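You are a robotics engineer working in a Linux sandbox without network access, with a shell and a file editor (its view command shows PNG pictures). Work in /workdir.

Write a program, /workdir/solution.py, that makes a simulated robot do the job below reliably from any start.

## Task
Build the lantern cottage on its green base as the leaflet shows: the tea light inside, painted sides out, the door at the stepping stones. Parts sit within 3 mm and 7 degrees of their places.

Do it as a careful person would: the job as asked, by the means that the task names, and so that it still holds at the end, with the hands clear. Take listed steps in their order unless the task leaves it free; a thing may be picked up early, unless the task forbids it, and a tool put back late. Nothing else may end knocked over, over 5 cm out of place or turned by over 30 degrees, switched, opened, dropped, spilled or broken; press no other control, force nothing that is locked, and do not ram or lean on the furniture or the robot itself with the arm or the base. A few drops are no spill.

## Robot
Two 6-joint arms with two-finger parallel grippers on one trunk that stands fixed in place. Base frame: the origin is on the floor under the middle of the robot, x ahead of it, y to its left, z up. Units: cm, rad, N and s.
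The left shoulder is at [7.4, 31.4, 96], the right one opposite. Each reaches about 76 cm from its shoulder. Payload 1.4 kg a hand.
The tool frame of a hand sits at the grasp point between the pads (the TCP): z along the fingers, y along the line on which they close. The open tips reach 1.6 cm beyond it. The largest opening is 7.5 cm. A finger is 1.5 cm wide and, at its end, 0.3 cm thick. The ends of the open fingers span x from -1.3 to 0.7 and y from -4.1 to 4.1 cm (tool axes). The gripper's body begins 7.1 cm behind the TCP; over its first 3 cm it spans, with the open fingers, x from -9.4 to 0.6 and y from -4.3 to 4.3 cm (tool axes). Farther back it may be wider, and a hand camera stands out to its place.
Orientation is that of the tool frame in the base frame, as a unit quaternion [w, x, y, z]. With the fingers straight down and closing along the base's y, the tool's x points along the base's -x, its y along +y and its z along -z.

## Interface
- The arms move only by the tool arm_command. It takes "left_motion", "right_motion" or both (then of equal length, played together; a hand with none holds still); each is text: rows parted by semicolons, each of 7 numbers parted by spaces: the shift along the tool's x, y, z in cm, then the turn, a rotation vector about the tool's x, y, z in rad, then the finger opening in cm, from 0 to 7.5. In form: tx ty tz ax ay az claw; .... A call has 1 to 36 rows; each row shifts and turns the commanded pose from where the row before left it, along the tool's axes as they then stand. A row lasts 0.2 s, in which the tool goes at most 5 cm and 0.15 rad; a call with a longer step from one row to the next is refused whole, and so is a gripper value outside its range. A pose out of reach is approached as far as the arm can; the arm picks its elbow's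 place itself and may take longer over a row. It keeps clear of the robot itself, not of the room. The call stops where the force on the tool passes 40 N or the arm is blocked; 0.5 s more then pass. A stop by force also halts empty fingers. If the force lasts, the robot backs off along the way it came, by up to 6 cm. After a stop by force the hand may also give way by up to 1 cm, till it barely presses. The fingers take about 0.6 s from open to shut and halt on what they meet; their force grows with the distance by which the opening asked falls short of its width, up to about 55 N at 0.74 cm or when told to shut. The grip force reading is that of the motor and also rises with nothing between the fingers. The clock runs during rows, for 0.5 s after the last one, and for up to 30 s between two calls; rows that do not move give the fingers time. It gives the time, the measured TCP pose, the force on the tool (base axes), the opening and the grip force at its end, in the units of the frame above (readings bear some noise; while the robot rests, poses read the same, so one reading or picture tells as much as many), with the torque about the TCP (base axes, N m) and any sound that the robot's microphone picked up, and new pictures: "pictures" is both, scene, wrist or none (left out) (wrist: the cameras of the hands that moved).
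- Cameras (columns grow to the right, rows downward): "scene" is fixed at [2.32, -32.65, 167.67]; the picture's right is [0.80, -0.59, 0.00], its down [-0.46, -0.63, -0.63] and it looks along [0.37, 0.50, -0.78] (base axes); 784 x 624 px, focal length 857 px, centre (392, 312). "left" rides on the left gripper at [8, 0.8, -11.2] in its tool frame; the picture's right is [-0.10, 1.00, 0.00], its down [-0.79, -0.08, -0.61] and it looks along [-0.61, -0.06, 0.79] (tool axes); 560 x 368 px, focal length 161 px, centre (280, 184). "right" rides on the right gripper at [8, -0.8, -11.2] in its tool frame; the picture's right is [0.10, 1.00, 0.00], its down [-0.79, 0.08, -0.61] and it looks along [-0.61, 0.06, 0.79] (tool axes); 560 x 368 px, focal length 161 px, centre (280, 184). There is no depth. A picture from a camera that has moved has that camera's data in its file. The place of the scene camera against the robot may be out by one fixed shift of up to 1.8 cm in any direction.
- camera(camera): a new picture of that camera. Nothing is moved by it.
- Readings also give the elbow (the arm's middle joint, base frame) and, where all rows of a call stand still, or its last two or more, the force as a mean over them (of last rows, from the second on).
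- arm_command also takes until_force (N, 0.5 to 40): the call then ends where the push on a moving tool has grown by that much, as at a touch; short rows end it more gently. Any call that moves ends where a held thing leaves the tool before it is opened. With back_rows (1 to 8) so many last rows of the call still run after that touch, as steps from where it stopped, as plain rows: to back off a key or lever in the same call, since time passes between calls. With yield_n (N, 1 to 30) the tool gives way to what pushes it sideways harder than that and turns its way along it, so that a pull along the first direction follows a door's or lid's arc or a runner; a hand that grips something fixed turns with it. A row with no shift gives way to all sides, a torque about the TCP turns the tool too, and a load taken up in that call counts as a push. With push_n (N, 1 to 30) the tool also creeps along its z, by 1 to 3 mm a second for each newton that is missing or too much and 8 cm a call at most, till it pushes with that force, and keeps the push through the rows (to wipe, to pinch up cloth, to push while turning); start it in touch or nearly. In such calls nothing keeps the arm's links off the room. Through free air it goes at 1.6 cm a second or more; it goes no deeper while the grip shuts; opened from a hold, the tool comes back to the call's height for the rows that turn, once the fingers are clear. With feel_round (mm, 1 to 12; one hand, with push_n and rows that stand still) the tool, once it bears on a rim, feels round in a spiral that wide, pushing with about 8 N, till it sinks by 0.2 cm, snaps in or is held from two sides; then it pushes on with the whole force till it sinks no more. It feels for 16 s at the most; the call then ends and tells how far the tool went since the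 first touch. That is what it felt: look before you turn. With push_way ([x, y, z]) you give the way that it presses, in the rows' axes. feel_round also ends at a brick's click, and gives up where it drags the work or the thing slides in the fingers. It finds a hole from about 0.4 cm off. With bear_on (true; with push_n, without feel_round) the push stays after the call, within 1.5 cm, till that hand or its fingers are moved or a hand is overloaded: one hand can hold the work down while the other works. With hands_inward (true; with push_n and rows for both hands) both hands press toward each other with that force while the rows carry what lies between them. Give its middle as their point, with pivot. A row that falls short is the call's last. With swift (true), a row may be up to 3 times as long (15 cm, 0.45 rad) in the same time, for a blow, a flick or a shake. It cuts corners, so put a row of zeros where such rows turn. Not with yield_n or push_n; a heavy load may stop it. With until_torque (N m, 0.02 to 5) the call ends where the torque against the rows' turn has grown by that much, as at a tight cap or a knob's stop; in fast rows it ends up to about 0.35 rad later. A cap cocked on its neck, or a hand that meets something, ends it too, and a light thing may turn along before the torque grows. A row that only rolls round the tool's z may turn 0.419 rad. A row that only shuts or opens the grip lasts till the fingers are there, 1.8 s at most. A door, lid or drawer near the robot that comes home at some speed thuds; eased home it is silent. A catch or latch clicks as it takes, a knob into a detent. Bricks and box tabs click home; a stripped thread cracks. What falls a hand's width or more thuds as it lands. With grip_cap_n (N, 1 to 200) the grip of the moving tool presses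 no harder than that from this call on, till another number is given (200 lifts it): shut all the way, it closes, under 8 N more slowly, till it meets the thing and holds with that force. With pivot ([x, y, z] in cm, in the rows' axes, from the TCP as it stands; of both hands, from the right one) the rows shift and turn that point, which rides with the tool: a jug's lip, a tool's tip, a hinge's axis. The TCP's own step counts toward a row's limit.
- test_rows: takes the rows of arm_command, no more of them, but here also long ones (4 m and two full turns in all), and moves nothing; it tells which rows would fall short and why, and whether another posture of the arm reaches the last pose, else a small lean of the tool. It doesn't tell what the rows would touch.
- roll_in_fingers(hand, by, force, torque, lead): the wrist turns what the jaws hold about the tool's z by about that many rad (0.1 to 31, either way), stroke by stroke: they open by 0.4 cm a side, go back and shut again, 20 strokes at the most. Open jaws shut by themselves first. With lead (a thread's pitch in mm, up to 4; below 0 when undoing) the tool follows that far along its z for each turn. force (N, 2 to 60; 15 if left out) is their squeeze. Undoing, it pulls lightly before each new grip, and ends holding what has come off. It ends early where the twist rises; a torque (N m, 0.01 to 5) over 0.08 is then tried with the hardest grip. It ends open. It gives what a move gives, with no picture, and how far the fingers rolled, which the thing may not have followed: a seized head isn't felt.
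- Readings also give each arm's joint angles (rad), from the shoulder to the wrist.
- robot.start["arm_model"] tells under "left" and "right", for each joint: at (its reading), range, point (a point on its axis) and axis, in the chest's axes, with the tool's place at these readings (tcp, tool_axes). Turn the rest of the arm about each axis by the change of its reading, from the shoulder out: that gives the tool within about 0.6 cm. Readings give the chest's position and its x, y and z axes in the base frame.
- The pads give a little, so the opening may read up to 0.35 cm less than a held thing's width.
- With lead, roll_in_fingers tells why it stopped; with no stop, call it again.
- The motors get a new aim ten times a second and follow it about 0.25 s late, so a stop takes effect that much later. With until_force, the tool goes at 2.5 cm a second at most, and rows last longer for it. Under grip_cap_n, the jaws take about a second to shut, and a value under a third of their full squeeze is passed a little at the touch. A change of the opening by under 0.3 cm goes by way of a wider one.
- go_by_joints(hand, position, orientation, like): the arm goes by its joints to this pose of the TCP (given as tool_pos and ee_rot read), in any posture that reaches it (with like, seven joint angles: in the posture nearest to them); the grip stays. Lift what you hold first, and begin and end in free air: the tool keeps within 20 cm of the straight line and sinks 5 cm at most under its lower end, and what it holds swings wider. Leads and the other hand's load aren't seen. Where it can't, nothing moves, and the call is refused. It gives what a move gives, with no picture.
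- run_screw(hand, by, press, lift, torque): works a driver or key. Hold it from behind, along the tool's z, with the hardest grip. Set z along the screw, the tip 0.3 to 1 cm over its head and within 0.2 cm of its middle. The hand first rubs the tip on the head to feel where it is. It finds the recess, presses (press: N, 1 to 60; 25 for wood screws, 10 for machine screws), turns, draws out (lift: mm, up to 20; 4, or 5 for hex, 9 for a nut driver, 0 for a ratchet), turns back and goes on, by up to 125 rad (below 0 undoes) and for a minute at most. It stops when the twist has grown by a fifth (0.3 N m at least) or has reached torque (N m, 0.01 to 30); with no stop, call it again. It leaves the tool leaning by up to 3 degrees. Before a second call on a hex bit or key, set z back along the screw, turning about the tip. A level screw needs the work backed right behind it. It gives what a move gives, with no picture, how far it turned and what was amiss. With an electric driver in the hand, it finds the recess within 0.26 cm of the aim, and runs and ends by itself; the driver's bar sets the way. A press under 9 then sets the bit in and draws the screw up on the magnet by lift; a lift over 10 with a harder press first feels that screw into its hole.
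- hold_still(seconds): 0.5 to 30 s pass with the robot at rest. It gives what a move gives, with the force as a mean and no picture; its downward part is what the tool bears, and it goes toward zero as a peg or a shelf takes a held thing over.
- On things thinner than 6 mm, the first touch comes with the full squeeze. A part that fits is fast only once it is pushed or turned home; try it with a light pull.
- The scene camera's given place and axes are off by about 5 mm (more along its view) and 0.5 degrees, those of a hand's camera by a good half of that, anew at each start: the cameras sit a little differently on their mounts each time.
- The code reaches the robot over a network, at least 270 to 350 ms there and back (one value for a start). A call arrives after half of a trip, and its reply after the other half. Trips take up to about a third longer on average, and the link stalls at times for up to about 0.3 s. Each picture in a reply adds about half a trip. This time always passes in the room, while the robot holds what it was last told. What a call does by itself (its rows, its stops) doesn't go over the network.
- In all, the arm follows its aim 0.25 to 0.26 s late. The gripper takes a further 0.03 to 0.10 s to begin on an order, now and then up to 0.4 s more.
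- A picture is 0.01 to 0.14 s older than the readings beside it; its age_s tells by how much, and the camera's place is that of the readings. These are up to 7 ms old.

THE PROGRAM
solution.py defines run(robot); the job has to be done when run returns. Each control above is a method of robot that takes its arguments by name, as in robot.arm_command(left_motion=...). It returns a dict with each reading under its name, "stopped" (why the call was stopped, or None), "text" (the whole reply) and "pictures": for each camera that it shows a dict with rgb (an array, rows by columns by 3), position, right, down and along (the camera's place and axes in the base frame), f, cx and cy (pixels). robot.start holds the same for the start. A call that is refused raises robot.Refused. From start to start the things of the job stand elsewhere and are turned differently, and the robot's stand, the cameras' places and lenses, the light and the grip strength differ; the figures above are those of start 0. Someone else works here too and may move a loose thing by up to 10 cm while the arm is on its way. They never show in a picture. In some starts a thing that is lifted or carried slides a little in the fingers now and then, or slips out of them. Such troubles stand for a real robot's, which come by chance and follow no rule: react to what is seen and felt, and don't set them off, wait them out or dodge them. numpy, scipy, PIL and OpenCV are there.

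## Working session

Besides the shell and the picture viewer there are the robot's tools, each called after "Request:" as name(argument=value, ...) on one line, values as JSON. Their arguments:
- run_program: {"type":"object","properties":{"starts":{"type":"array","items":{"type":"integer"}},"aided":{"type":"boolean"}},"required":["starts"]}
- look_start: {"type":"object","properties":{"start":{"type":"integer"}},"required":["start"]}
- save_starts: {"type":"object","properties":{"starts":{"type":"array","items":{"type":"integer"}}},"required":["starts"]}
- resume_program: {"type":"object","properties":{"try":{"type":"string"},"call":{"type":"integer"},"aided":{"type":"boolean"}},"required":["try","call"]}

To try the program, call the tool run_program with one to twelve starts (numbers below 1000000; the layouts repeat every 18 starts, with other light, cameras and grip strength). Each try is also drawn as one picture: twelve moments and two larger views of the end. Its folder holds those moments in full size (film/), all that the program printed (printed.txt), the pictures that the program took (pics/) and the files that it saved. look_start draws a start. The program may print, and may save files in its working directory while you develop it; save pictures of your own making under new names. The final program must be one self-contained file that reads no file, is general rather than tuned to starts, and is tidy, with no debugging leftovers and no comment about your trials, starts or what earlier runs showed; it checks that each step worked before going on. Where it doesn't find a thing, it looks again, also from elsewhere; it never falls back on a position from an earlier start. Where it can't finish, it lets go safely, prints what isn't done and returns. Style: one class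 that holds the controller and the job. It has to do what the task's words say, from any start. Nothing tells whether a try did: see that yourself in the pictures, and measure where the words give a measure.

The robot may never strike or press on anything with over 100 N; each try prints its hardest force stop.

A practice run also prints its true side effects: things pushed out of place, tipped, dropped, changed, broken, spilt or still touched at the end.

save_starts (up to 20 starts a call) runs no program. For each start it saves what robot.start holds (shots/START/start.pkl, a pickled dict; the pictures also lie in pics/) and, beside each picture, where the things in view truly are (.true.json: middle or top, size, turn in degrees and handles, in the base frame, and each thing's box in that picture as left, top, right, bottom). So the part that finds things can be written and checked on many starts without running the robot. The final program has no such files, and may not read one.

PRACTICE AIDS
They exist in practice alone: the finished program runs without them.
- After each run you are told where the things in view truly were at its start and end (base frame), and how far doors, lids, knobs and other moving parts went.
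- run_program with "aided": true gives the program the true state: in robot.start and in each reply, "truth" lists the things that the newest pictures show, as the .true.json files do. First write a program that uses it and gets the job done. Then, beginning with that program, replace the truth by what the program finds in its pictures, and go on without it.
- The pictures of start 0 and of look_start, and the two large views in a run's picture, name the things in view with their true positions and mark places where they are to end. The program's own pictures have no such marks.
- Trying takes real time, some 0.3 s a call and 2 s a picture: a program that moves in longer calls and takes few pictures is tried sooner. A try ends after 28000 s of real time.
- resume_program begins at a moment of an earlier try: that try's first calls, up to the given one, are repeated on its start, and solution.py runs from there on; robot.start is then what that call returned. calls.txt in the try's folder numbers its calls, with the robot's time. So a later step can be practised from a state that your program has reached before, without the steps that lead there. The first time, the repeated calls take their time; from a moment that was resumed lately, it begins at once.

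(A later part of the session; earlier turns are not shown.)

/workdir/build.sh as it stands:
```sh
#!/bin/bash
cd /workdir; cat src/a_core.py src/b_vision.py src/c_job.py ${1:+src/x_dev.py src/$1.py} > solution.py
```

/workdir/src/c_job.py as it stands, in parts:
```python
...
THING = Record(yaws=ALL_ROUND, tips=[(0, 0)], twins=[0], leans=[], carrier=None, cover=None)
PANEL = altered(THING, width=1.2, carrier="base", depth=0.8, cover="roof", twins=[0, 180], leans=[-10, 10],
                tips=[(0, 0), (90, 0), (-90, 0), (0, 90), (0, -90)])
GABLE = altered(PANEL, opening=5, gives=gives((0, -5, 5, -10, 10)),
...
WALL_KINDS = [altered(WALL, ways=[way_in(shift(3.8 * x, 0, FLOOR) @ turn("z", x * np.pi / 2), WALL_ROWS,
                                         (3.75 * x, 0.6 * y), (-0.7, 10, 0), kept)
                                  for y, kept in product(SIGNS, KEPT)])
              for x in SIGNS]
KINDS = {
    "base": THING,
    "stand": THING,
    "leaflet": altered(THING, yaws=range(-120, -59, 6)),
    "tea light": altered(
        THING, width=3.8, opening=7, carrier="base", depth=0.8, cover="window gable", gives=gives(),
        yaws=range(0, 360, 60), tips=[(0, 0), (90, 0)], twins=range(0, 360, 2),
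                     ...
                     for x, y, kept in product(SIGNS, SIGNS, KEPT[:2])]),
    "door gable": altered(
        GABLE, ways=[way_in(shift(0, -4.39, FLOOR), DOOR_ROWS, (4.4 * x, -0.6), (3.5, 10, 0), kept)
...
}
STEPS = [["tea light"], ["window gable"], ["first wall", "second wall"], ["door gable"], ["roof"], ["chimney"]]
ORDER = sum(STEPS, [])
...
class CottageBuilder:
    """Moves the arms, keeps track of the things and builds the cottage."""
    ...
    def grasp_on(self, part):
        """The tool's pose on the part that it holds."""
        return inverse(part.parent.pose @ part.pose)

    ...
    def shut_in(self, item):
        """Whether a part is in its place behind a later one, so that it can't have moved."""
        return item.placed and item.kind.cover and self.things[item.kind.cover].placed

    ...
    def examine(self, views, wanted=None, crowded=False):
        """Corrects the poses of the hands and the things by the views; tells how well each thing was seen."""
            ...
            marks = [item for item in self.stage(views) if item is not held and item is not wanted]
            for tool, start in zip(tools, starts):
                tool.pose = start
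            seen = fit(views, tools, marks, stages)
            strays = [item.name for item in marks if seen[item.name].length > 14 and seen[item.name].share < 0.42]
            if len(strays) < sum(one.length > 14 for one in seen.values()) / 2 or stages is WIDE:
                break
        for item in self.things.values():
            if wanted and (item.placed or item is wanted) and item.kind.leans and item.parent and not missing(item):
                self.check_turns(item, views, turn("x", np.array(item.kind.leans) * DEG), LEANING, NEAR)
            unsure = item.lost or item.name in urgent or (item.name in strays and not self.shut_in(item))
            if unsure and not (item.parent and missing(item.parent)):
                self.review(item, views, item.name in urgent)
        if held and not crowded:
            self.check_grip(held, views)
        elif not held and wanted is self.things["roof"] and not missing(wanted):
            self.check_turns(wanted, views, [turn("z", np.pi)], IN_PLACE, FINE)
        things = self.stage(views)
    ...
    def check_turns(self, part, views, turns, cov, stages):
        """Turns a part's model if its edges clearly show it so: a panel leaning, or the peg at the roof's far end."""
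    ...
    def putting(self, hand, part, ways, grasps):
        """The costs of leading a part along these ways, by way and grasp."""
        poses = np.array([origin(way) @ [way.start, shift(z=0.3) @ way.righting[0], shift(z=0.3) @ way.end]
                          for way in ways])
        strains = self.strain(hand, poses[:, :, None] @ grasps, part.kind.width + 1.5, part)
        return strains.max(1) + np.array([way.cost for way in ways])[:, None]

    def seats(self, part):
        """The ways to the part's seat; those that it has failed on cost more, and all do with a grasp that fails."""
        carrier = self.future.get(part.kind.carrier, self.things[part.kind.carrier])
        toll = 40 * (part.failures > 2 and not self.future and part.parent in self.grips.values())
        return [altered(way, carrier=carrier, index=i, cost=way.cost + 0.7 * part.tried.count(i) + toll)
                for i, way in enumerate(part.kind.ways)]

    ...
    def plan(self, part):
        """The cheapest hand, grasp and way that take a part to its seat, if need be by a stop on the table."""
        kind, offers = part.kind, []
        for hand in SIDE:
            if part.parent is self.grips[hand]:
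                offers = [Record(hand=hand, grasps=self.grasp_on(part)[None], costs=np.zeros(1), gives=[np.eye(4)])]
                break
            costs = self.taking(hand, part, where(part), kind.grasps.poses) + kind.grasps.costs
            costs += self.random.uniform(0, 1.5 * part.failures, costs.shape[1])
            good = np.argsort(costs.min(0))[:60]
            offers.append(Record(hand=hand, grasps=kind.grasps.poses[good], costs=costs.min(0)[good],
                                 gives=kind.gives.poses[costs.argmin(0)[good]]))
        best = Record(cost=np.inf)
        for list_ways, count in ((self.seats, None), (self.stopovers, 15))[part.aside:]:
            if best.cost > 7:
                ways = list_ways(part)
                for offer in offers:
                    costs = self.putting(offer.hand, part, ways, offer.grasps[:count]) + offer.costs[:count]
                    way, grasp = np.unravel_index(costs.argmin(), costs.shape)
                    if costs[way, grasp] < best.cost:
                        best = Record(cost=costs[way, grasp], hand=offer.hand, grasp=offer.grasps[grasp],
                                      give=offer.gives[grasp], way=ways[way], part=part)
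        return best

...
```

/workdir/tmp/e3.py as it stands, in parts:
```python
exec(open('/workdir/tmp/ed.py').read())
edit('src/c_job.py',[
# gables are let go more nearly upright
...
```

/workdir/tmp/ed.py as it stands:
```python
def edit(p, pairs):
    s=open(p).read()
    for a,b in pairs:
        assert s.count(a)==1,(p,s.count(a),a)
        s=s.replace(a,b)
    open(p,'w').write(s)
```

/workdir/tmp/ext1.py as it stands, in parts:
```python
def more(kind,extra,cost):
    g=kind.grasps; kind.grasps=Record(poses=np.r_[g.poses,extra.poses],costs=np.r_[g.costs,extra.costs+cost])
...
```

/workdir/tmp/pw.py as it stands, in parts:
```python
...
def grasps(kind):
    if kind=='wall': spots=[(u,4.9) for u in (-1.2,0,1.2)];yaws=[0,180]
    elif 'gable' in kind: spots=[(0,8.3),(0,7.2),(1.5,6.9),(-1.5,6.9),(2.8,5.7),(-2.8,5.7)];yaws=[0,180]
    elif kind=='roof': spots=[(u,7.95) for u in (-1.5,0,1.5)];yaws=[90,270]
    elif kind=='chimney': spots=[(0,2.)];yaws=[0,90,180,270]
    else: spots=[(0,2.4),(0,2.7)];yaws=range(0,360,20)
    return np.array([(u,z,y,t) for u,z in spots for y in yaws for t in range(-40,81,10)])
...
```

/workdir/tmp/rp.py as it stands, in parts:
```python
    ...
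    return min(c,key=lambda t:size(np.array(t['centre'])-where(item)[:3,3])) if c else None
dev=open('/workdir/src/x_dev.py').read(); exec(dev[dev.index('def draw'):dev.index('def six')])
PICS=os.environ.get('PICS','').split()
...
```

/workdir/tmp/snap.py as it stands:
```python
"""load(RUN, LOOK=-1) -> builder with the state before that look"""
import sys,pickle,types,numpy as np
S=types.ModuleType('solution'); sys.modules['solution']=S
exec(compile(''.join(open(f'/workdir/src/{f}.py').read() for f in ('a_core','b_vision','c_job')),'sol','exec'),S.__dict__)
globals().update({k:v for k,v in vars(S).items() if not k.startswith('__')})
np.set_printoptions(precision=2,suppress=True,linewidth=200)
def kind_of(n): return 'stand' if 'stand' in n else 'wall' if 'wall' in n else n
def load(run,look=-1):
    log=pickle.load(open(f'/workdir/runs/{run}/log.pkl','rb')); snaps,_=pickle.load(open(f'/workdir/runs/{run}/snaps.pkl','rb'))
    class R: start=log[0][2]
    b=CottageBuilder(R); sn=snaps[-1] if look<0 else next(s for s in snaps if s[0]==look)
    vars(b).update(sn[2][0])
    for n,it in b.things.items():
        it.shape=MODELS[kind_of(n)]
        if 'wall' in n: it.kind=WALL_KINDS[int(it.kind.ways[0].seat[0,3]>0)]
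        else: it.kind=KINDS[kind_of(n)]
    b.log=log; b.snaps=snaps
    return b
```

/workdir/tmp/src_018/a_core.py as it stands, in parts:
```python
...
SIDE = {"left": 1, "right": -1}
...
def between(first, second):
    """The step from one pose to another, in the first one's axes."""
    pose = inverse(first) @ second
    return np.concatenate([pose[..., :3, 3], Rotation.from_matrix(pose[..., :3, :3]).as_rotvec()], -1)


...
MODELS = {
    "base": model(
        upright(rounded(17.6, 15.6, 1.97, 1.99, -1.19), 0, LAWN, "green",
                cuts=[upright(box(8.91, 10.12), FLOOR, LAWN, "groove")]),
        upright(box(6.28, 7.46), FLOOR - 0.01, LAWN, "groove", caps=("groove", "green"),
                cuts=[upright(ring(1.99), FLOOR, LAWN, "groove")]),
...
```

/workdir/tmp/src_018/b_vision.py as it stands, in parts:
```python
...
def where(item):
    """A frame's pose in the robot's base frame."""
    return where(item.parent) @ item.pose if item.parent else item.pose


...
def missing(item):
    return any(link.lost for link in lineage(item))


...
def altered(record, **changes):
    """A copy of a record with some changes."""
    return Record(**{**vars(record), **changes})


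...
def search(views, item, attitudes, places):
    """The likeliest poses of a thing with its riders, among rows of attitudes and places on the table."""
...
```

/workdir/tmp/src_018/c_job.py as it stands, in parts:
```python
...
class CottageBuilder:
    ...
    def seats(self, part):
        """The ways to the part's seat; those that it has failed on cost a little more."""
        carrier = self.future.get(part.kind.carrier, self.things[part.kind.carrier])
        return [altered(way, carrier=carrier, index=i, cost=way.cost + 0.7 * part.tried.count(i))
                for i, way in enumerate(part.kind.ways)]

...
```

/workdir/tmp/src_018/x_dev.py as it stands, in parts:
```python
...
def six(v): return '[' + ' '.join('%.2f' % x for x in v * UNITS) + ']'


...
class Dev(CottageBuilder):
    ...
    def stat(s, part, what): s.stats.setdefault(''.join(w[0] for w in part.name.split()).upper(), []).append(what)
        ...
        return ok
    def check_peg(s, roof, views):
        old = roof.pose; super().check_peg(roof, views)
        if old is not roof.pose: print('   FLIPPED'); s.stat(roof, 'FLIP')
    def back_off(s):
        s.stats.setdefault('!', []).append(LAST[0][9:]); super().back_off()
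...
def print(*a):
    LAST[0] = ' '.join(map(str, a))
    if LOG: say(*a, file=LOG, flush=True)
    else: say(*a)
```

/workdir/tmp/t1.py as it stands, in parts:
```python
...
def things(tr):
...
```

```bash
cd /workdir; cat > tmp/e4.py <<'EOF'
exec(open('/workdir/tmp/ed.py').read())
edit('src/c_job.py',[
('''        """The ways to the part's seat; those that it has failed on cost more, and all do with a grasp that fails."""
        carrier = self.future.get(part.kind.carrier, self.things[part.kind.carrier])
        toll = 40 * (part.failures > 2 and not self.future and part.parent in self.grips.values())
        return [altered(way, carrier=carrier, index=i, cost=way.cost + 0.7 * part.tried.count(i) + toll)
''','''        """The ways to the part's seat; those that it has failed on cost a little more."""
        carrier = self.future.get(part.kind.carrier, self.things[part.kind.carrier])
        return [altered(way, carrier=carrier, index=i, cost=way.cost + 0.7 * part.tried.count(i))
'''),
('''        """The cheapest hand, grasp and way that take a part to its seat, if need be by a stop on the table."""
        kind, offers = part.kind, []
        for hand in SIDE:
            if part.parent is self.grips[hand]:
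                offers = [Record(hand=hand, grasps=self.grasp_on(part)[None], costs=np.zeros(1), gives=[np.eye(4)])]
                break
''','''        """The cheapest hand, grasp and way that take a part to its seat, if need be by a stop on the table.

        A grasp with which the part has failed to go in several times is rather given up.
        """
        kind, offers, toll = part.kind, [], 0
        for hand in SIDE:
            if part.parent is self.grips[hand]:
                offers = [Record(hand=hand, grasps=self.grasp_on(part)[None], costs=np.zeros(1), gives=[np.eye(4)])]
                toll = 40 * (part.failures > 2)
                break
'''),
('''        for list_ways, count in ((self.seats, None), (self.stopovers, 15))[part.aside:]:
            if best.cost > 7:
                ways = list_ways(part)
                for offer in offers:
                    costs = self.putting(offer.hand, part, ways, offer.grasps[:count]) + offer.costs[:count]
''','''        for list_ways, count, more in ((self.seats, None, toll), (self.stopovers, 15, 0))[part.aside:]:
            if best.cost > 7:
                ways = list_ways(part)
                for offer in offers:
                    costs = self.putting(offer.hand, part, ways, offer.grasps[:count]) + offer.costs[:count] + more
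'''),
('''            if wanted and (item.placed or item is wanted) and item.kind.leans and item.parent and not missing(item):
                self.check_turns(''','''            may_lean = item.kind.leans and item.parent and (item.placed or item is wanted) and not self.shut_in(item)
            if wanted and may_lean and not missing(item):
                self.check_turns('''),
])
edit('src/x_dev.py',[
('''    def check_peg(s, roof, views):
        old = roof.pose; super().check_peg(roof, views)
        if old is not roof.pose: print('   FLIPPED'); s.stat(roof, 'FLIP')
''','''    def check_turns(s, part, views, *a):
        old = part.pose; super().check_turns(part, views, *a)
        if old is not part.pose: print('   TURNED', part.name, six(between(old, part.pose)), part.placed); s.stat(part, 'TURN')
'''),
])
EOF
python tmp/e4.py; (python tmp/p3.py 0 1 2 3 4 5 6 7 8 > tmp/p3a.txt 2>&1 &  python tmp/p3.py 9 10 11 12 13 14 15 16 17 > tmp/p3b.txt 2>&1; wait); cat tmp/p3a.txt tmp/p3b.txt | grep -v "^   SO" | awk '{printf "%s | ", $0} /left  rows/ {print ""}' | sed 's/  */ /g; s/window gable/WG/g; s/door gable/DG/g; s/first wall/W1/g; s/second wall/W2/g; s/tea light/TL/g; s/chimney/C/g; s/ left/ L/g; s/ right/ R/g; s/ way /w/g'
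```

```text
layout 0 | TL L 2.5w0 | WG R 1.5w0 | W2 L 0.0w0 | W1 L 1.1w0 | DG L 1.3w2 | roof L 5.1wNone | roof L 0.7w0 | C R 5.4w12 | The cottage is built. | L rows 937 14s | 
layout 1 | TL L 4.3w1 | WG R 12.5wNone | WG R 4.3w6 | W2 L 0.5w0 | W1 R 6.0wNone | W1 L 0.9w3 | DG L 2.8w1 | roof L 0.6w0 | C L 3.7w7 | The cottage is built. | L rows 1022 21s | 
layout 2 | TL L 2.4w0 | WG L 2.5w0 | W1 L 0.6w0 | W2 L 1.0w3 | DG L 0.6w0 | roof L 0.8w0 | C R 1.4w6 | The cottage is built. | L rows 817 14s | 
layout 3 | TL R 3.6w0 | WG R 6.2w0 | W2 L 1.4w0 | W1 R 8.5wNone | W1 L 4.6w3 | DG R 4.3w0 | roof L 6.4wNone | roof L 2.1w0 | C R 1.0w8 | The cottage is built. | L rows 1030 19s | 
layout 4 | C R 8.3wNone | TL R 8.2wNone | TL L 3.7w7 | WG R 9.0wNone | WG L 5.1w7 | W2 L 0.5w0 | W1 R 3.3w3 | DG L 0.9w0 | roof L 9.2w0 | C L 2.7w12 | The cottage is built. | L rows 1161 33s | 
layout 5 | TL L 3.6w0 | WG R 1.2w0 | W2 L 0.0w0 | W1 L 5.8w0 | DG L 3.3w2 | roof L 5.1wNone | roof L 0.4w0 | C R 1.5w10 | The cottage is built. | L rows 928 13s | 
layout 6 | C R 6.8wNone | TL L 3.1w3 | WG R 6.7w7 | W2 L 0.4w0 | W1 R 10.5wNone | W1 R 5.4w4 | DG L 1.2w0 | roof L 4.9w0 | C L 1.0w6 | The cottage is built. | L rows 1126 23s | 
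layout 7 | TL L 3.1w6 | WG R 0.3w0 | W2 L 1.7w3 | W1 R 3.6w3 | DG L 7.4wNone | DG L 2.8w2 | roof L 0.3w0 | C R 0.6w7 | The cottage is built. | L rows 981 15s | 
layout 8 | C L 7.7wNone | TL L 2.4w10 | WG L 2.5w0 | W2 L 0.8w3 | W1 L 2.6w0 | DG L 2.8w2 | roof L 0.3w0 | C L 1.5w13 | The cottage is built. | L rows 950 13s | 
layout 9 | TL R 4.3w1 | WG R 9.6wNone | WG L 4.2w7 | W2 L 0.6w3 | W1 R 1.1w3 | DG L 2.1w0 | roof L 1.9w0 | C L 2.7w12 | The cottage is built. | L rows 910 16s | 
layout 10 | TL R 2.4w7 | WG R 0.6w0 | W1 R 0.1w0 | W2 L 0.4w0 | DG L 6.2wNone | DG L 0.7w2 | roof L 5.3wNone | roof L 0.7w0 | C R 1.1w6 | The cottage is built. | L rows 1073 19s | 
layout 11 | TL L 2.4w1 | WG L 6.7w7 | W1 L 0.5w0 | W2 L 0.5w0 | DG L 0.2w0 | roof L 0.1w0 | C L 0.6w12 | The cottage is built. | L rows 742 15s | 
layout 12 | TL L 3.1w0 | WG L 2.3w0 | W2 L 0.7w3 | W1 L 1.0w0 | DG L 0.7w0 | roof L 0.1w0 | C L 0.5w13 | The cottage is built. | L rows 843 18s | 
layout 13 | TL L 3.8w0 | WG R 10.8wNone | WG L 3.6w7 | W2 L 0.5w0 | W1 L 4.1w0 | DG L 1.0w0 | roof L 0.3w0 | C L 1.7w7 | The cottage is built. | L rows 896 18s | 
layout 14 | TL R 4.6w11 | WG R 6.0wNone | WG R 0.8w0 | W2 L 2.1w3 | W1 R 3.3w1 | DG L 0.0w0 | roof L 0.8w0 | C L 0.9w13 | The cottage is built. | L rows 917 17s | 
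layout 15 | TL R 2.4w0 | WG R 0.7w0 | W1 R 0.0w0 | W2 L 3.8w0 | DG L 9.1wNone | DG L 2.3w2 | roof R 2.4w0 | C R 0.4w12 | The cottage is built. | L rows 873 15s | 
layout 16 | TL L 2.4w0 | WG R 5.8w7 | W1 R 0.5w0 | W2 L 1.6w4 | DG L 0.6w0 | roof L 1.4w0 | C L 0.9w6 | The cottage is built. | L rows 822 17s | 
layout 17 | TL L 2.4w0 | WG R 2.3w0 | W2 L 0.6w0 | W1 L 4.1w0 | DG L 3.8w2 | roof L 2.1w0 | C L 0.7w1 | The cottage is built. | L rows 830 12s | 
```

```bash
cd /workdir; ls runs | grep 018 | head -20; cat > tmp/lean.py <<'EOF'
import sys; sys.path.insert(0,'/workdir/tmp')
from snap import *
import time
run=sys.argv[1]
b=load(run); 
looks=[int(x) for x in sys.argv[2:]] or [s[0] for s in b.snaps if s[2][2] is not None]
orig=CottageBuilder.check_turns
def ct(s,part,views,*a):
    old=part.pose; orig(s,part,views,*a)
    if old is not part.pose: print('  look',L,'TURNED',part.name,between(old,part.pose)*[1,1,1,57,57,57],part.placed)
CottageBuilder.check_turns=ct
snaps=b.snaps; log=b.log
for L in looks:
    sn=next(s for s in snaps if s[0]==L)
    vars(b).update(sn[2][0])
    for n,it in b.things.items():
        it.shape=MODELS[kind_of(n)]
        if 'wall' in n: it.kind=WALL_KINDS[int(it.kind.ways[0].seat[0,3]>0)]
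        else: it.kind=KINDS[kind_of(n)]
    st,v,wanted,crowded=sn[2]
    r=log[sn[1]][2]; v.image=r['pictures'][v.tool.name]['rgb'].astype(np.float32)
    t=time.time(); b.examine([v],wanted,crowded)
    if len(sys.argv)>2: print(L,wanted and wanted.name,'%.1fs'%(time.time()-t),[(n,round(np.degrees(np.arccos(min(1,where(i)[2,2]))),1)) for n,i in b.things.items() if i.kind.leans])
print(run,'done',len(looks))
EOF
python tmp/lean.py 018_start52 25 26 27 28 29
```

```text
018_start36
018_start47
018_start48
018_start49
018_start50
018_start51
018_start52
018_start53
018_start54
018_start55
018_start58
018_start60
25 None 0.3s [('window gable', np.float64(11.9)), ('first wall', np.float64(0.1)), ('door gable', np.float64(0.3)), ('second wall', np.float64(0.1))]
26 None 0.3s [('window gable', np.float64(6.0)), ('first wall', np.float64(0.2)), ('door gable', np.float64(0.3)), ('second wall', np.float64(0.1))]
  look 27 TURNED window gable [ 0.03 -0.05  0.03 -9.58  0.03 -0.33] False
27 window gable 0.5s [('window gable', np.float64(9.5)), ('first wall', np.float64(0.1)), ('door gable', np.float64(0.1)), ('second wall', np.float64(0.2))]
28 first wall 0.4s [('window gable', np.float64(0.2)), ('first wall', np.float64(0.4)), ('door gable', np.float64(0.1)), ('second wall', np.float64(0.2))]
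29 None 0.2s [('window gable', np.float64(0.2)), ('first wall', np.float64(0.3)), ('door gable', np.float64(0.1)), ('second wall', np.float64(0.2))]
018_start52 done 5
```

```bash
cd /workdir; ls -d runs/018_* runs/017_* | sed 's#runs/##' | xargs -P2 -n1 python tmp/lean.py 2>&1 | grep -v "^$" | cut -c1-150 | tail -70
```

```text
017_start32 done 26
  look 60 TURNED door gable [-0.01 -0.09 -0.   11.35  0.32 -0.38] False
017_start26 done 28
017_start36 done 27
017_start37 done 33
017_start38 done 21
017_start39 done 30
017_start40 done 33
017_start41 done 26
017_start42 done 24
017_start44 done 24
017_start45 done 24
017_start46 done 25
018_start47 done 23
018_start36 done 31
018_start48 done 22
018_start49 done 26
018_start50 done 23
018_start51 done 25
  look 27 TURNED window gable [ 0.03 -0.05  0.03 -9.58  0.03 -0.33] False
  look 32 TURNED window gable [-0.07 -0.09  0.06 -7.85 -0.6   0.01] False
  look 48 TURNED window gable [-0.04  0.05  0.04 10.23 -0.11 -0.2 ] False
  look 60 TURNED window gable [0.09 0.06 0.07 9.47 0.75 0.27] False
  look 61 TURNED window gable [-0.1  -0.01  0.01 10.92 -0.26 -0.13] False
018_start52 done 28
018_start53 done 30
018_start54 done 14
018_start55 done 29
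018_start58 done 29
018_start60 done 34
```

```bash
cd /workdir; python tmp/endcheck.py 018; python tmp/signed.py 018
```

```text
018_start36 7 base moved 0.0 max 0.20 3 chim 0.20 3
018_start47 7 base moved 0.0 max 0.16 1
018_start48 7 base moved 0.0 max 0.17 0
018_start49 7 base moved 0.0 max 0.18 1
018_start50 7 base moved 0.0 max 0.18 0
018_start51 7 base moved 0.1 max 0.18 1
018_start52 7 base moved 0.1 max 36.82 54 roof 36.82 54 chim 27.04 40
018_start53 7 base moved 0.0 max 0.12 1
018_start54 5 base moved 0.0 max 40.20 179 door 23.55 179 wind 8.91 110 roof 40.20 168 chim 29.21 11
018_start55 7 base moved 0.0 max 0.16 1
018_start58 7 base moved 0.0 max 0.16 2
018_start60 7 base moved 0.0 max 0.19 1
018_start36 roof [ 0.06 -0.1   0.05] chim [ 0.14 -0.14  0.  ] gables y -0.09 -0.00
018_start47 roof [-0.01 -0.01  0.05] chim [-0.01 -0.09  0.  ] gables y 0.07 0.12
018_start48 roof [-0.05 -0.06  0.05] chim [-0.07 -0.15  0.  ] gables y 0.03 0.05
018_start49 roof [-0.05  0.02  0.05] chim [-0.07 -0.07  0.1 ] gables y 0.00 0.14
018_start50 roof [-0.1  -0.03  0.05] chim [-0.14 -0.12  0.  ] gables y -0.05 0.09
018_start51 roof [ 0.07 -0.02  0.05] chim [ 0.11 -0.11  0.  ] gables y -0.13 -0.01
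018_start53 roof [ 0.06 -0.05  0.05] chim [ 0.12 -0.04  0.  ] gables y -0.07 0.07
018_start55 roof [ 0.02 -0.08  0.05] chim [0.05 0.02 0.1 ] gables y 0.02 0.14
018_start58 roof [-0.04 -0.15  0.05] chim [ 0.01 -0.13  0.1 ] gables y 0.03 0.07
018_start60 roof [-0.01 -0.09  0.05] chim [-0.06 -0.14  0.1 ] gables y -0.06 -0.02
ligh 12 mean [-0.01 -0.02  0.  ] sd [0.07 0.09 0.  ] min [-0.13 -0.13  0.  ] max [0.08 0.14 0.  ]
wind 11 mean [-0.02  0.06  0.05] sd [0.06 0.05 0.  ] min [-0.11 -0.02  0.05] max [0.09 0.14 0.05]
wall+1 11 mean [-0.01  0.07 -0.01] sd [0.05 0.06 0.  ] min [-0.1  -0.06 -0.01] max [ 0.07  0.16 -0.01]
wall-1 11 mean [-0.04  0.05 -0.01] sd [0.02 0.06 0.  ] min [-0.08 -0.09 -0.01] max [-0.01  0.13 -0.01]
door 11 mean [-0.02 -0.02  0.05] sd [0.05 0.06 0.  ] min [-0.09 -0.13  0.05] max [0.06 0.07 0.05]
roof 11 mean [-0.02 -0.08  0.11] sd [0.07 0.08 0.2 ] min [-0.16 -0.29  0.05] max [0.07 0.02 0.75]
chim 10 mean [ 0.01 -0.1   0.04] sd [0.09 0.05 0.05] min [-0.14 -0.15  0.  ] max [0.14 0.02 0.1 ]
```

```bash
cd /workdir; grep -n "look 5[6-9] \|look 6[0-3] \|PLACE\|RESULT\|TRUTH\|PICK" runs/017_start26/dev.txt | cut -c1-170 | awk -F: '$1>0' | sed -n '/look 56/,/look 63/p'; echo; grep -n "look 2[4-9] \|look 3[0-2] \|PLACE\|RESULT\|TRUTH\|PICK" runs/018_start52/dev.txt | cut -c1-170 | sed -n '/look 24/,/look 32/p'
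```

```text
126:  look 56 c131 t305 surp [-0.05 -0.18 -0.00 0.13 0.37 -0.13] lag [0.10 -0.23 -0.04 -0.16 -0.08 -0.13] leaflet 26 0.38  0.4s
127:  look 57 c133 t309 surp [-0.01 0.05 0.08 -0.07 -0.01 0.01] lag [-0.09 0.05 0.12 0.09 0.31 -0.06] leaflet 21 0.46  0.5s
128:  look 58 c135 t311 surp [-0.00 0.00 -0.02 -0.09 -0.00 0.02] lag [0.01 0.04 -0.01 0.14 0.04 -0.15] leaflet 19 0.43  0.3s
130:  look 59 c138 t316 surp [0.06 0.02 -0.04 0.16 0.10 -0.03] grip [0.31 -0.00 1.59 0.24 0.16 -0.10] err [0.33 -0.17 0.06 -0.06] lag [0.32 0.05 0.52 0.04 -1.10 0.00] lea
132:  look 60 c142 t325 surp [0.01 0.03 0.06 0.12 -0.09 0.17] lag [-0.02 0.05 -0.17 0.00 -0.20 0.06] leaflet 27 0.35 LOST door gable 4.3s
134:  look 61 c144 t335 surp [0.31 -0.42 0.05 -0.44 -0.10 -0.31] lag [0.00 -0.06 0.06 -0.12 0.29 0.06] first wall 80 0.62  0.8s
136:PICK door gable left c144
137:  look 62 c146 t342 surp [-0.00 0.08 -0.14 -0.05 0.17 -0.07] lag [-0.17 0.03 -0.11 -0.04 0.21 -0.07]   0.6s
138:  look 63 c148 t346 surp [0.01 -0.11 -0.05 -0.12 -0.05 -0.07] lag [0.06 0.00 0.04 -0.08 -0.68 -0.11]   0.3s

49:  look 24 c57 t143 surp [0.01 -0.09 0.05 -0.02 -0.16 -0.12] grip [0.37 0.01 0.33 0.31 -6.17 -0.25] err [0.14 0.42 0.27 -0.41] rel [0.13 0.30 0.71 -11.02 4.00 1.10] lag
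50:  look 25 c59 t145 surp [-0.00 -0.00 0.03 0.03 -0.13 0.01] grip [0.37 0.01 0.33 0.30 -6.16 -0.26] err [0.18 0.38 0.31 -0.40] rel [0.05 0.22 0.64 -11.13 4.24 1.47] lag 
52:  look 26 c62 t150 surp [-0.08 0.10 0.04 -0.01 -0.07 0.08] grip [0.38 -0.00 0.33 0.24 -6.09 -0.16] err [0.04 0.26 0.03 -0.05] rel [0.06 0.00 0.18 -5.95 0.20 0.05] lag 
54:   TRUTH ([48.7, 10.7, 80.7], 157.0, 6, [75.4, 86.1])
55:  look 27 c65 t155 surp [0.12 -0.05 -0.02 -0.02 -0.21 -0.05] lag [0.16 0.04 0.33 0.33 -0.42 -0.12] window gable 203 0.16  1.0s
56:RESULT window gable seated
57:   TRUTH ([48.7, 10.5, 80.5], 157.0, 10, [75.2, 85.8])
62:PICK first wall right c65
63:  look 28 c67 t164 surp [-0.00 0.14 0.09 -0.12 -0.36 0.14] lag [0.04 -0.12 -0.10 -0.02 0.00 -0.28]   0.4s
64:  look 29 c69 t167 surp [0.05 -0.13 0.02 -0.01 0.02 -0.25] lag [-0.04 -0.00 -0.18 -0.05 0.19 -0.37]   0.3s
65:  look 30 c71 t170 surp [-0.02 -0.02 -0.01 -0.02 -0.03 -0.02] lag [0.06 0.08 0.05 0.13 -0.03 0.19]   0.3s
67:  look 31 c74 t174 surp [-0.03 0.08 -0.08 -0.01 -0.02 0.27] grip [0.27 -0.02 0.31 0.36 1.39 -0.36] err [0.14 0.01 -0.66 -0.23] lag [0.07 0.18 0.20 0.24 -0.54 0.10] fir
70:PLACE first wall right way 0 c74
71:  look 32 c76 t179 surp [-0.15 -0.30 -0.27 -0.30 0.09 -0.59] grip [0.28 -0.02 0.34 0.18 1.18 -0.25] err [0.13 -0.02 -0.56 -0.78] rel [-2.05 -1.39 3.48 9.66 0.26 0.45] 
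```

```bash
cd /workdir; sed -n 130,136p runs/017_start26/dev.txt | cut -c1-200; python - <<'EOF'
import pickle
log=pickle.load(open('/workdir/runs/017_start26/log.pkl','rb'))
for c in (142,144):
    print([ (t['name'],t['centre'],t.get('tilt')) for t in log[c][2].get('truth',[]) if 'door' in t['name']])
EOF
./build.sh e5; python -c "import ast;ast.parse(open('/workdir/solution.py').read())"; awk 'length>120' src/a_core.py src/b_vision.py src/c_job.py
```

```text
  look 59 c138 t316 surp [0.06 0.02 -0.04 0.16 0.10 -0.03] grip [0.31 -0.00 1.59 0.24 0.16 -0.10] err [0.33 -0.17 0.06 -0.06] lag [0.32 0.05 0.52 0.04 -1.10 0.00] leaflet 22 0.39, door gable 69 0.92, 
   find door gable () {'fallen': True} none
  look 60 c142 t325 surp [0.01 0.03 0.06 0.12 -0.09 0.17] lag [-0.02 0.05 -0.17 0.00 -0.20 0.06] leaflet 27 0.35 LOST door gable 4.3s
Setback: the door gable slid down as it was lifted.
  look 61 c144 t335 surp [0.31 -0.42 0.05 -0.44 -0.10 -0.31] lag [0.00 -0.06 0.06 -0.12 0.29 0.06] first wall 80 0.62  0.8s
 plan door gable left 0.0 way 0 give [0. 0. 0.] grasp [0.  0.  8.3] [-0.34  0.   -0.94] 0.2s
PICK door gable left c144
[('door gable', [57.6, 31.5, 79.8], 23)]
[('door gable', [57.6, 31.5, 79.8], 23)]
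```

```bash
cd /workdir; python - <<'EOF'
exec(open('/workdir/tmp/ed.py').read())
edit('src/c_job.py',[('''cover="roof", twins=[0, 180], leans=[-10, 10],
                tips=''','''cover="roof", twins=[0, 180],
                leans=[-20, -10, 10, 20], tips=''')])
EOF
ls -d runs/018_* runs/017_* runs/015_* | sed 's#runs/##' | xargs -P2 -n1 python tmp/lean.py 2>&1 | grep -A1 "TURN\|Error" | cut -c1-150 | tail -40
```

```text
  look 43 TURNED second wall [-0.07 -0.04  0.02 -7.25 -0.41  0.01] False
015_start31 done 26
  look 89 TURNED roof [ -0.07  -0.     0.01  -0.03   0.42 178.98] True
015_start32 done 27
  look 25 TURNED window gable [ -0.04  -0.06  -0.01 -11.93  -0.28  -0.1 ] False
015_start34 done 24
--
  look 60 TURNED door gable [-0.09  0.21  0.02 21.89 -0.16  0.13] False
017_start26 done 28
--
  look 27 TURNED window gable [ 0.03 -0.05  0.03 -9.58  0.03 -0.33] False
  look 32 TURNED window gable [-0.06 -0.11  0.11 -9.99 -0.21  0.15] False
  look 48 TURNED window gable [-0.04  0.05  0.04 10.23 -0.11 -0.2 ] False
  look 60 TURNED window gable [ 0.09  0.13  0.08 12.31  1.2   0.32] False
  look 61 TURNED window gable [-0.05  0.08  0.05 13.32 -0.38  0.27] False
018_start52 done 28
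```

```bash
cd /workdir; python - <<'EOF'
import pickle,sys,re
def show(run,look,key):
    txt=open(f'/workdir/runs/{run}/dev.txt').read()
    m=re.search(r'look %d c(\d+)'%look,txt); c=int(m.group(1))
    log=pickle.load(open(f'/workdir/runs/{run}/log.pkl','rb'))
    print(run,look,[(t['name'],t['centre'],t.get('yaw'),t.get('tilt')) for t in log[c][2].get('truth',[]) if key in t['name']])
    i=txt.index(m.group(0)); 
    print('\n'.join(l[:150] for l in txt[i:].split('\n')[:7]))
show('015_start31',43,'wall'); show('015_start34',25,'window'); show('015_start32',89,'roof'); 
EOF
```

```text
015_start31 43 [('cottage wall', [54.9, 17.0, 78.3], -177.0, 7), ('cottage wall', [51.9, -10.8, 77.7], -91.0, 0)]
look 43 c106 t245 surp [0.00 0.04 -0.01 -0.02 0.08 0.11] lag [0.07 -0.04 -0.02 -0.22 0.05 0.08]   0.7s
RESULT second wall NOT SEATED
   TRUTH ([54.9, 17.0, 78.3], -177.0, 7, [75.2, 81.4])
 plan first wall right 65.2 way None give [0. 0. 0.] grasp [0.  0.  4.9] [-0.5   0.   -0.87] 1.1s
 plan second wall left 7.4 way None give [5. 0. 0.] grasp [0.  0.  4.9] [-0.64  0.   -0.77] 0.8s
 plan first wall left 3.7 way 0 give [5. 0. 0.] grasp [-1.2  0.   4.9] [ 0.64  0.   -0.77] 0.1s
 plan second wall left 1.5 way 3 give [5. 0. 0.] grasp [0.  0.  4.9] [-0.64  0.   -0.77] 0.1s
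015_start34 25 [('window gable', [48.6, 10.3, 80.5], 157.0, 12)]
look 25 c60 t153 surp [0.13 0.03 -0.02 0.04 -0.06 0.03] lag [0.12 -0.09 0.56 0.12 -0.38 -0.27]   1.1s
RESULT window gable NOT SEATED
   TRUTH ([48.6, 10.3, 80.5], 157.0, 12, [75.2, 85.8])
 plan window gable left 0.0 way 0 give [0. 0. 0.] grasp [0.  0.  8.3] [-0.34  0.   -0.94] 0.3s
PICK window gable left c60
  look 26 c63 t167 surp [-0.01 0.05 -0.10 0.13 -0.03 -0.19] lag [-0.04 0.07 0.01 -0.12 0.03 -0.02]   0.7s
  look 27 c65 t171 surp [-0.08 -0.08 0.04 -0.07 0.17 -0.42] lag [-0.16 -0.03 0.01 -0.09 0.03 -0.24]   0.3s
015_start32 89 [('cottage roof', [50.6, 8.0, 84.3], 176.0, 0)]
look 89 c204 t427 surp [-0.10 -0.08 -0.38 -0.37 0.41 -0.15] lag [0.09 0.03 -0.12 -0.33 -0.35 0.09]   0.7s
Setback: the roof is not where it was.
 plan chimney left 0.9 way 2 give [0. 0. 0.] grasp [0.  0.  2.4] [-0.5   0.   -0.87] 0.4s
PICK chimney left c204
  look 90 c206 t434 surp [-0.15 0.17 -0.02 0.14 0.16 0.38] lag [-0.21 0.12 -0.10 0.22 0.38 -0.01] first wall 43 0.49, tea light 18 0.60  0.6s
  look 91 c208 t438 surp [-0.17 -0.06 0.01 0.18 0.14 -0.03] lag [-0.19 0.03 -0.03 0.36 0.06 0.03] window gable 74 0.64  0.2s
  look 92 c210 t440 surp [-0.02 0.01 -0.02 -0.15 -0.02 0.10] lag [-0.14 0.11 0.05 0.15 0.33 -0.07]   0.2s
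```

```bash
cd /workdir; ./build.sh e5; rm -rf tmp/src_019; cp -r src tmp/src_019
```

```text
(no output)
```

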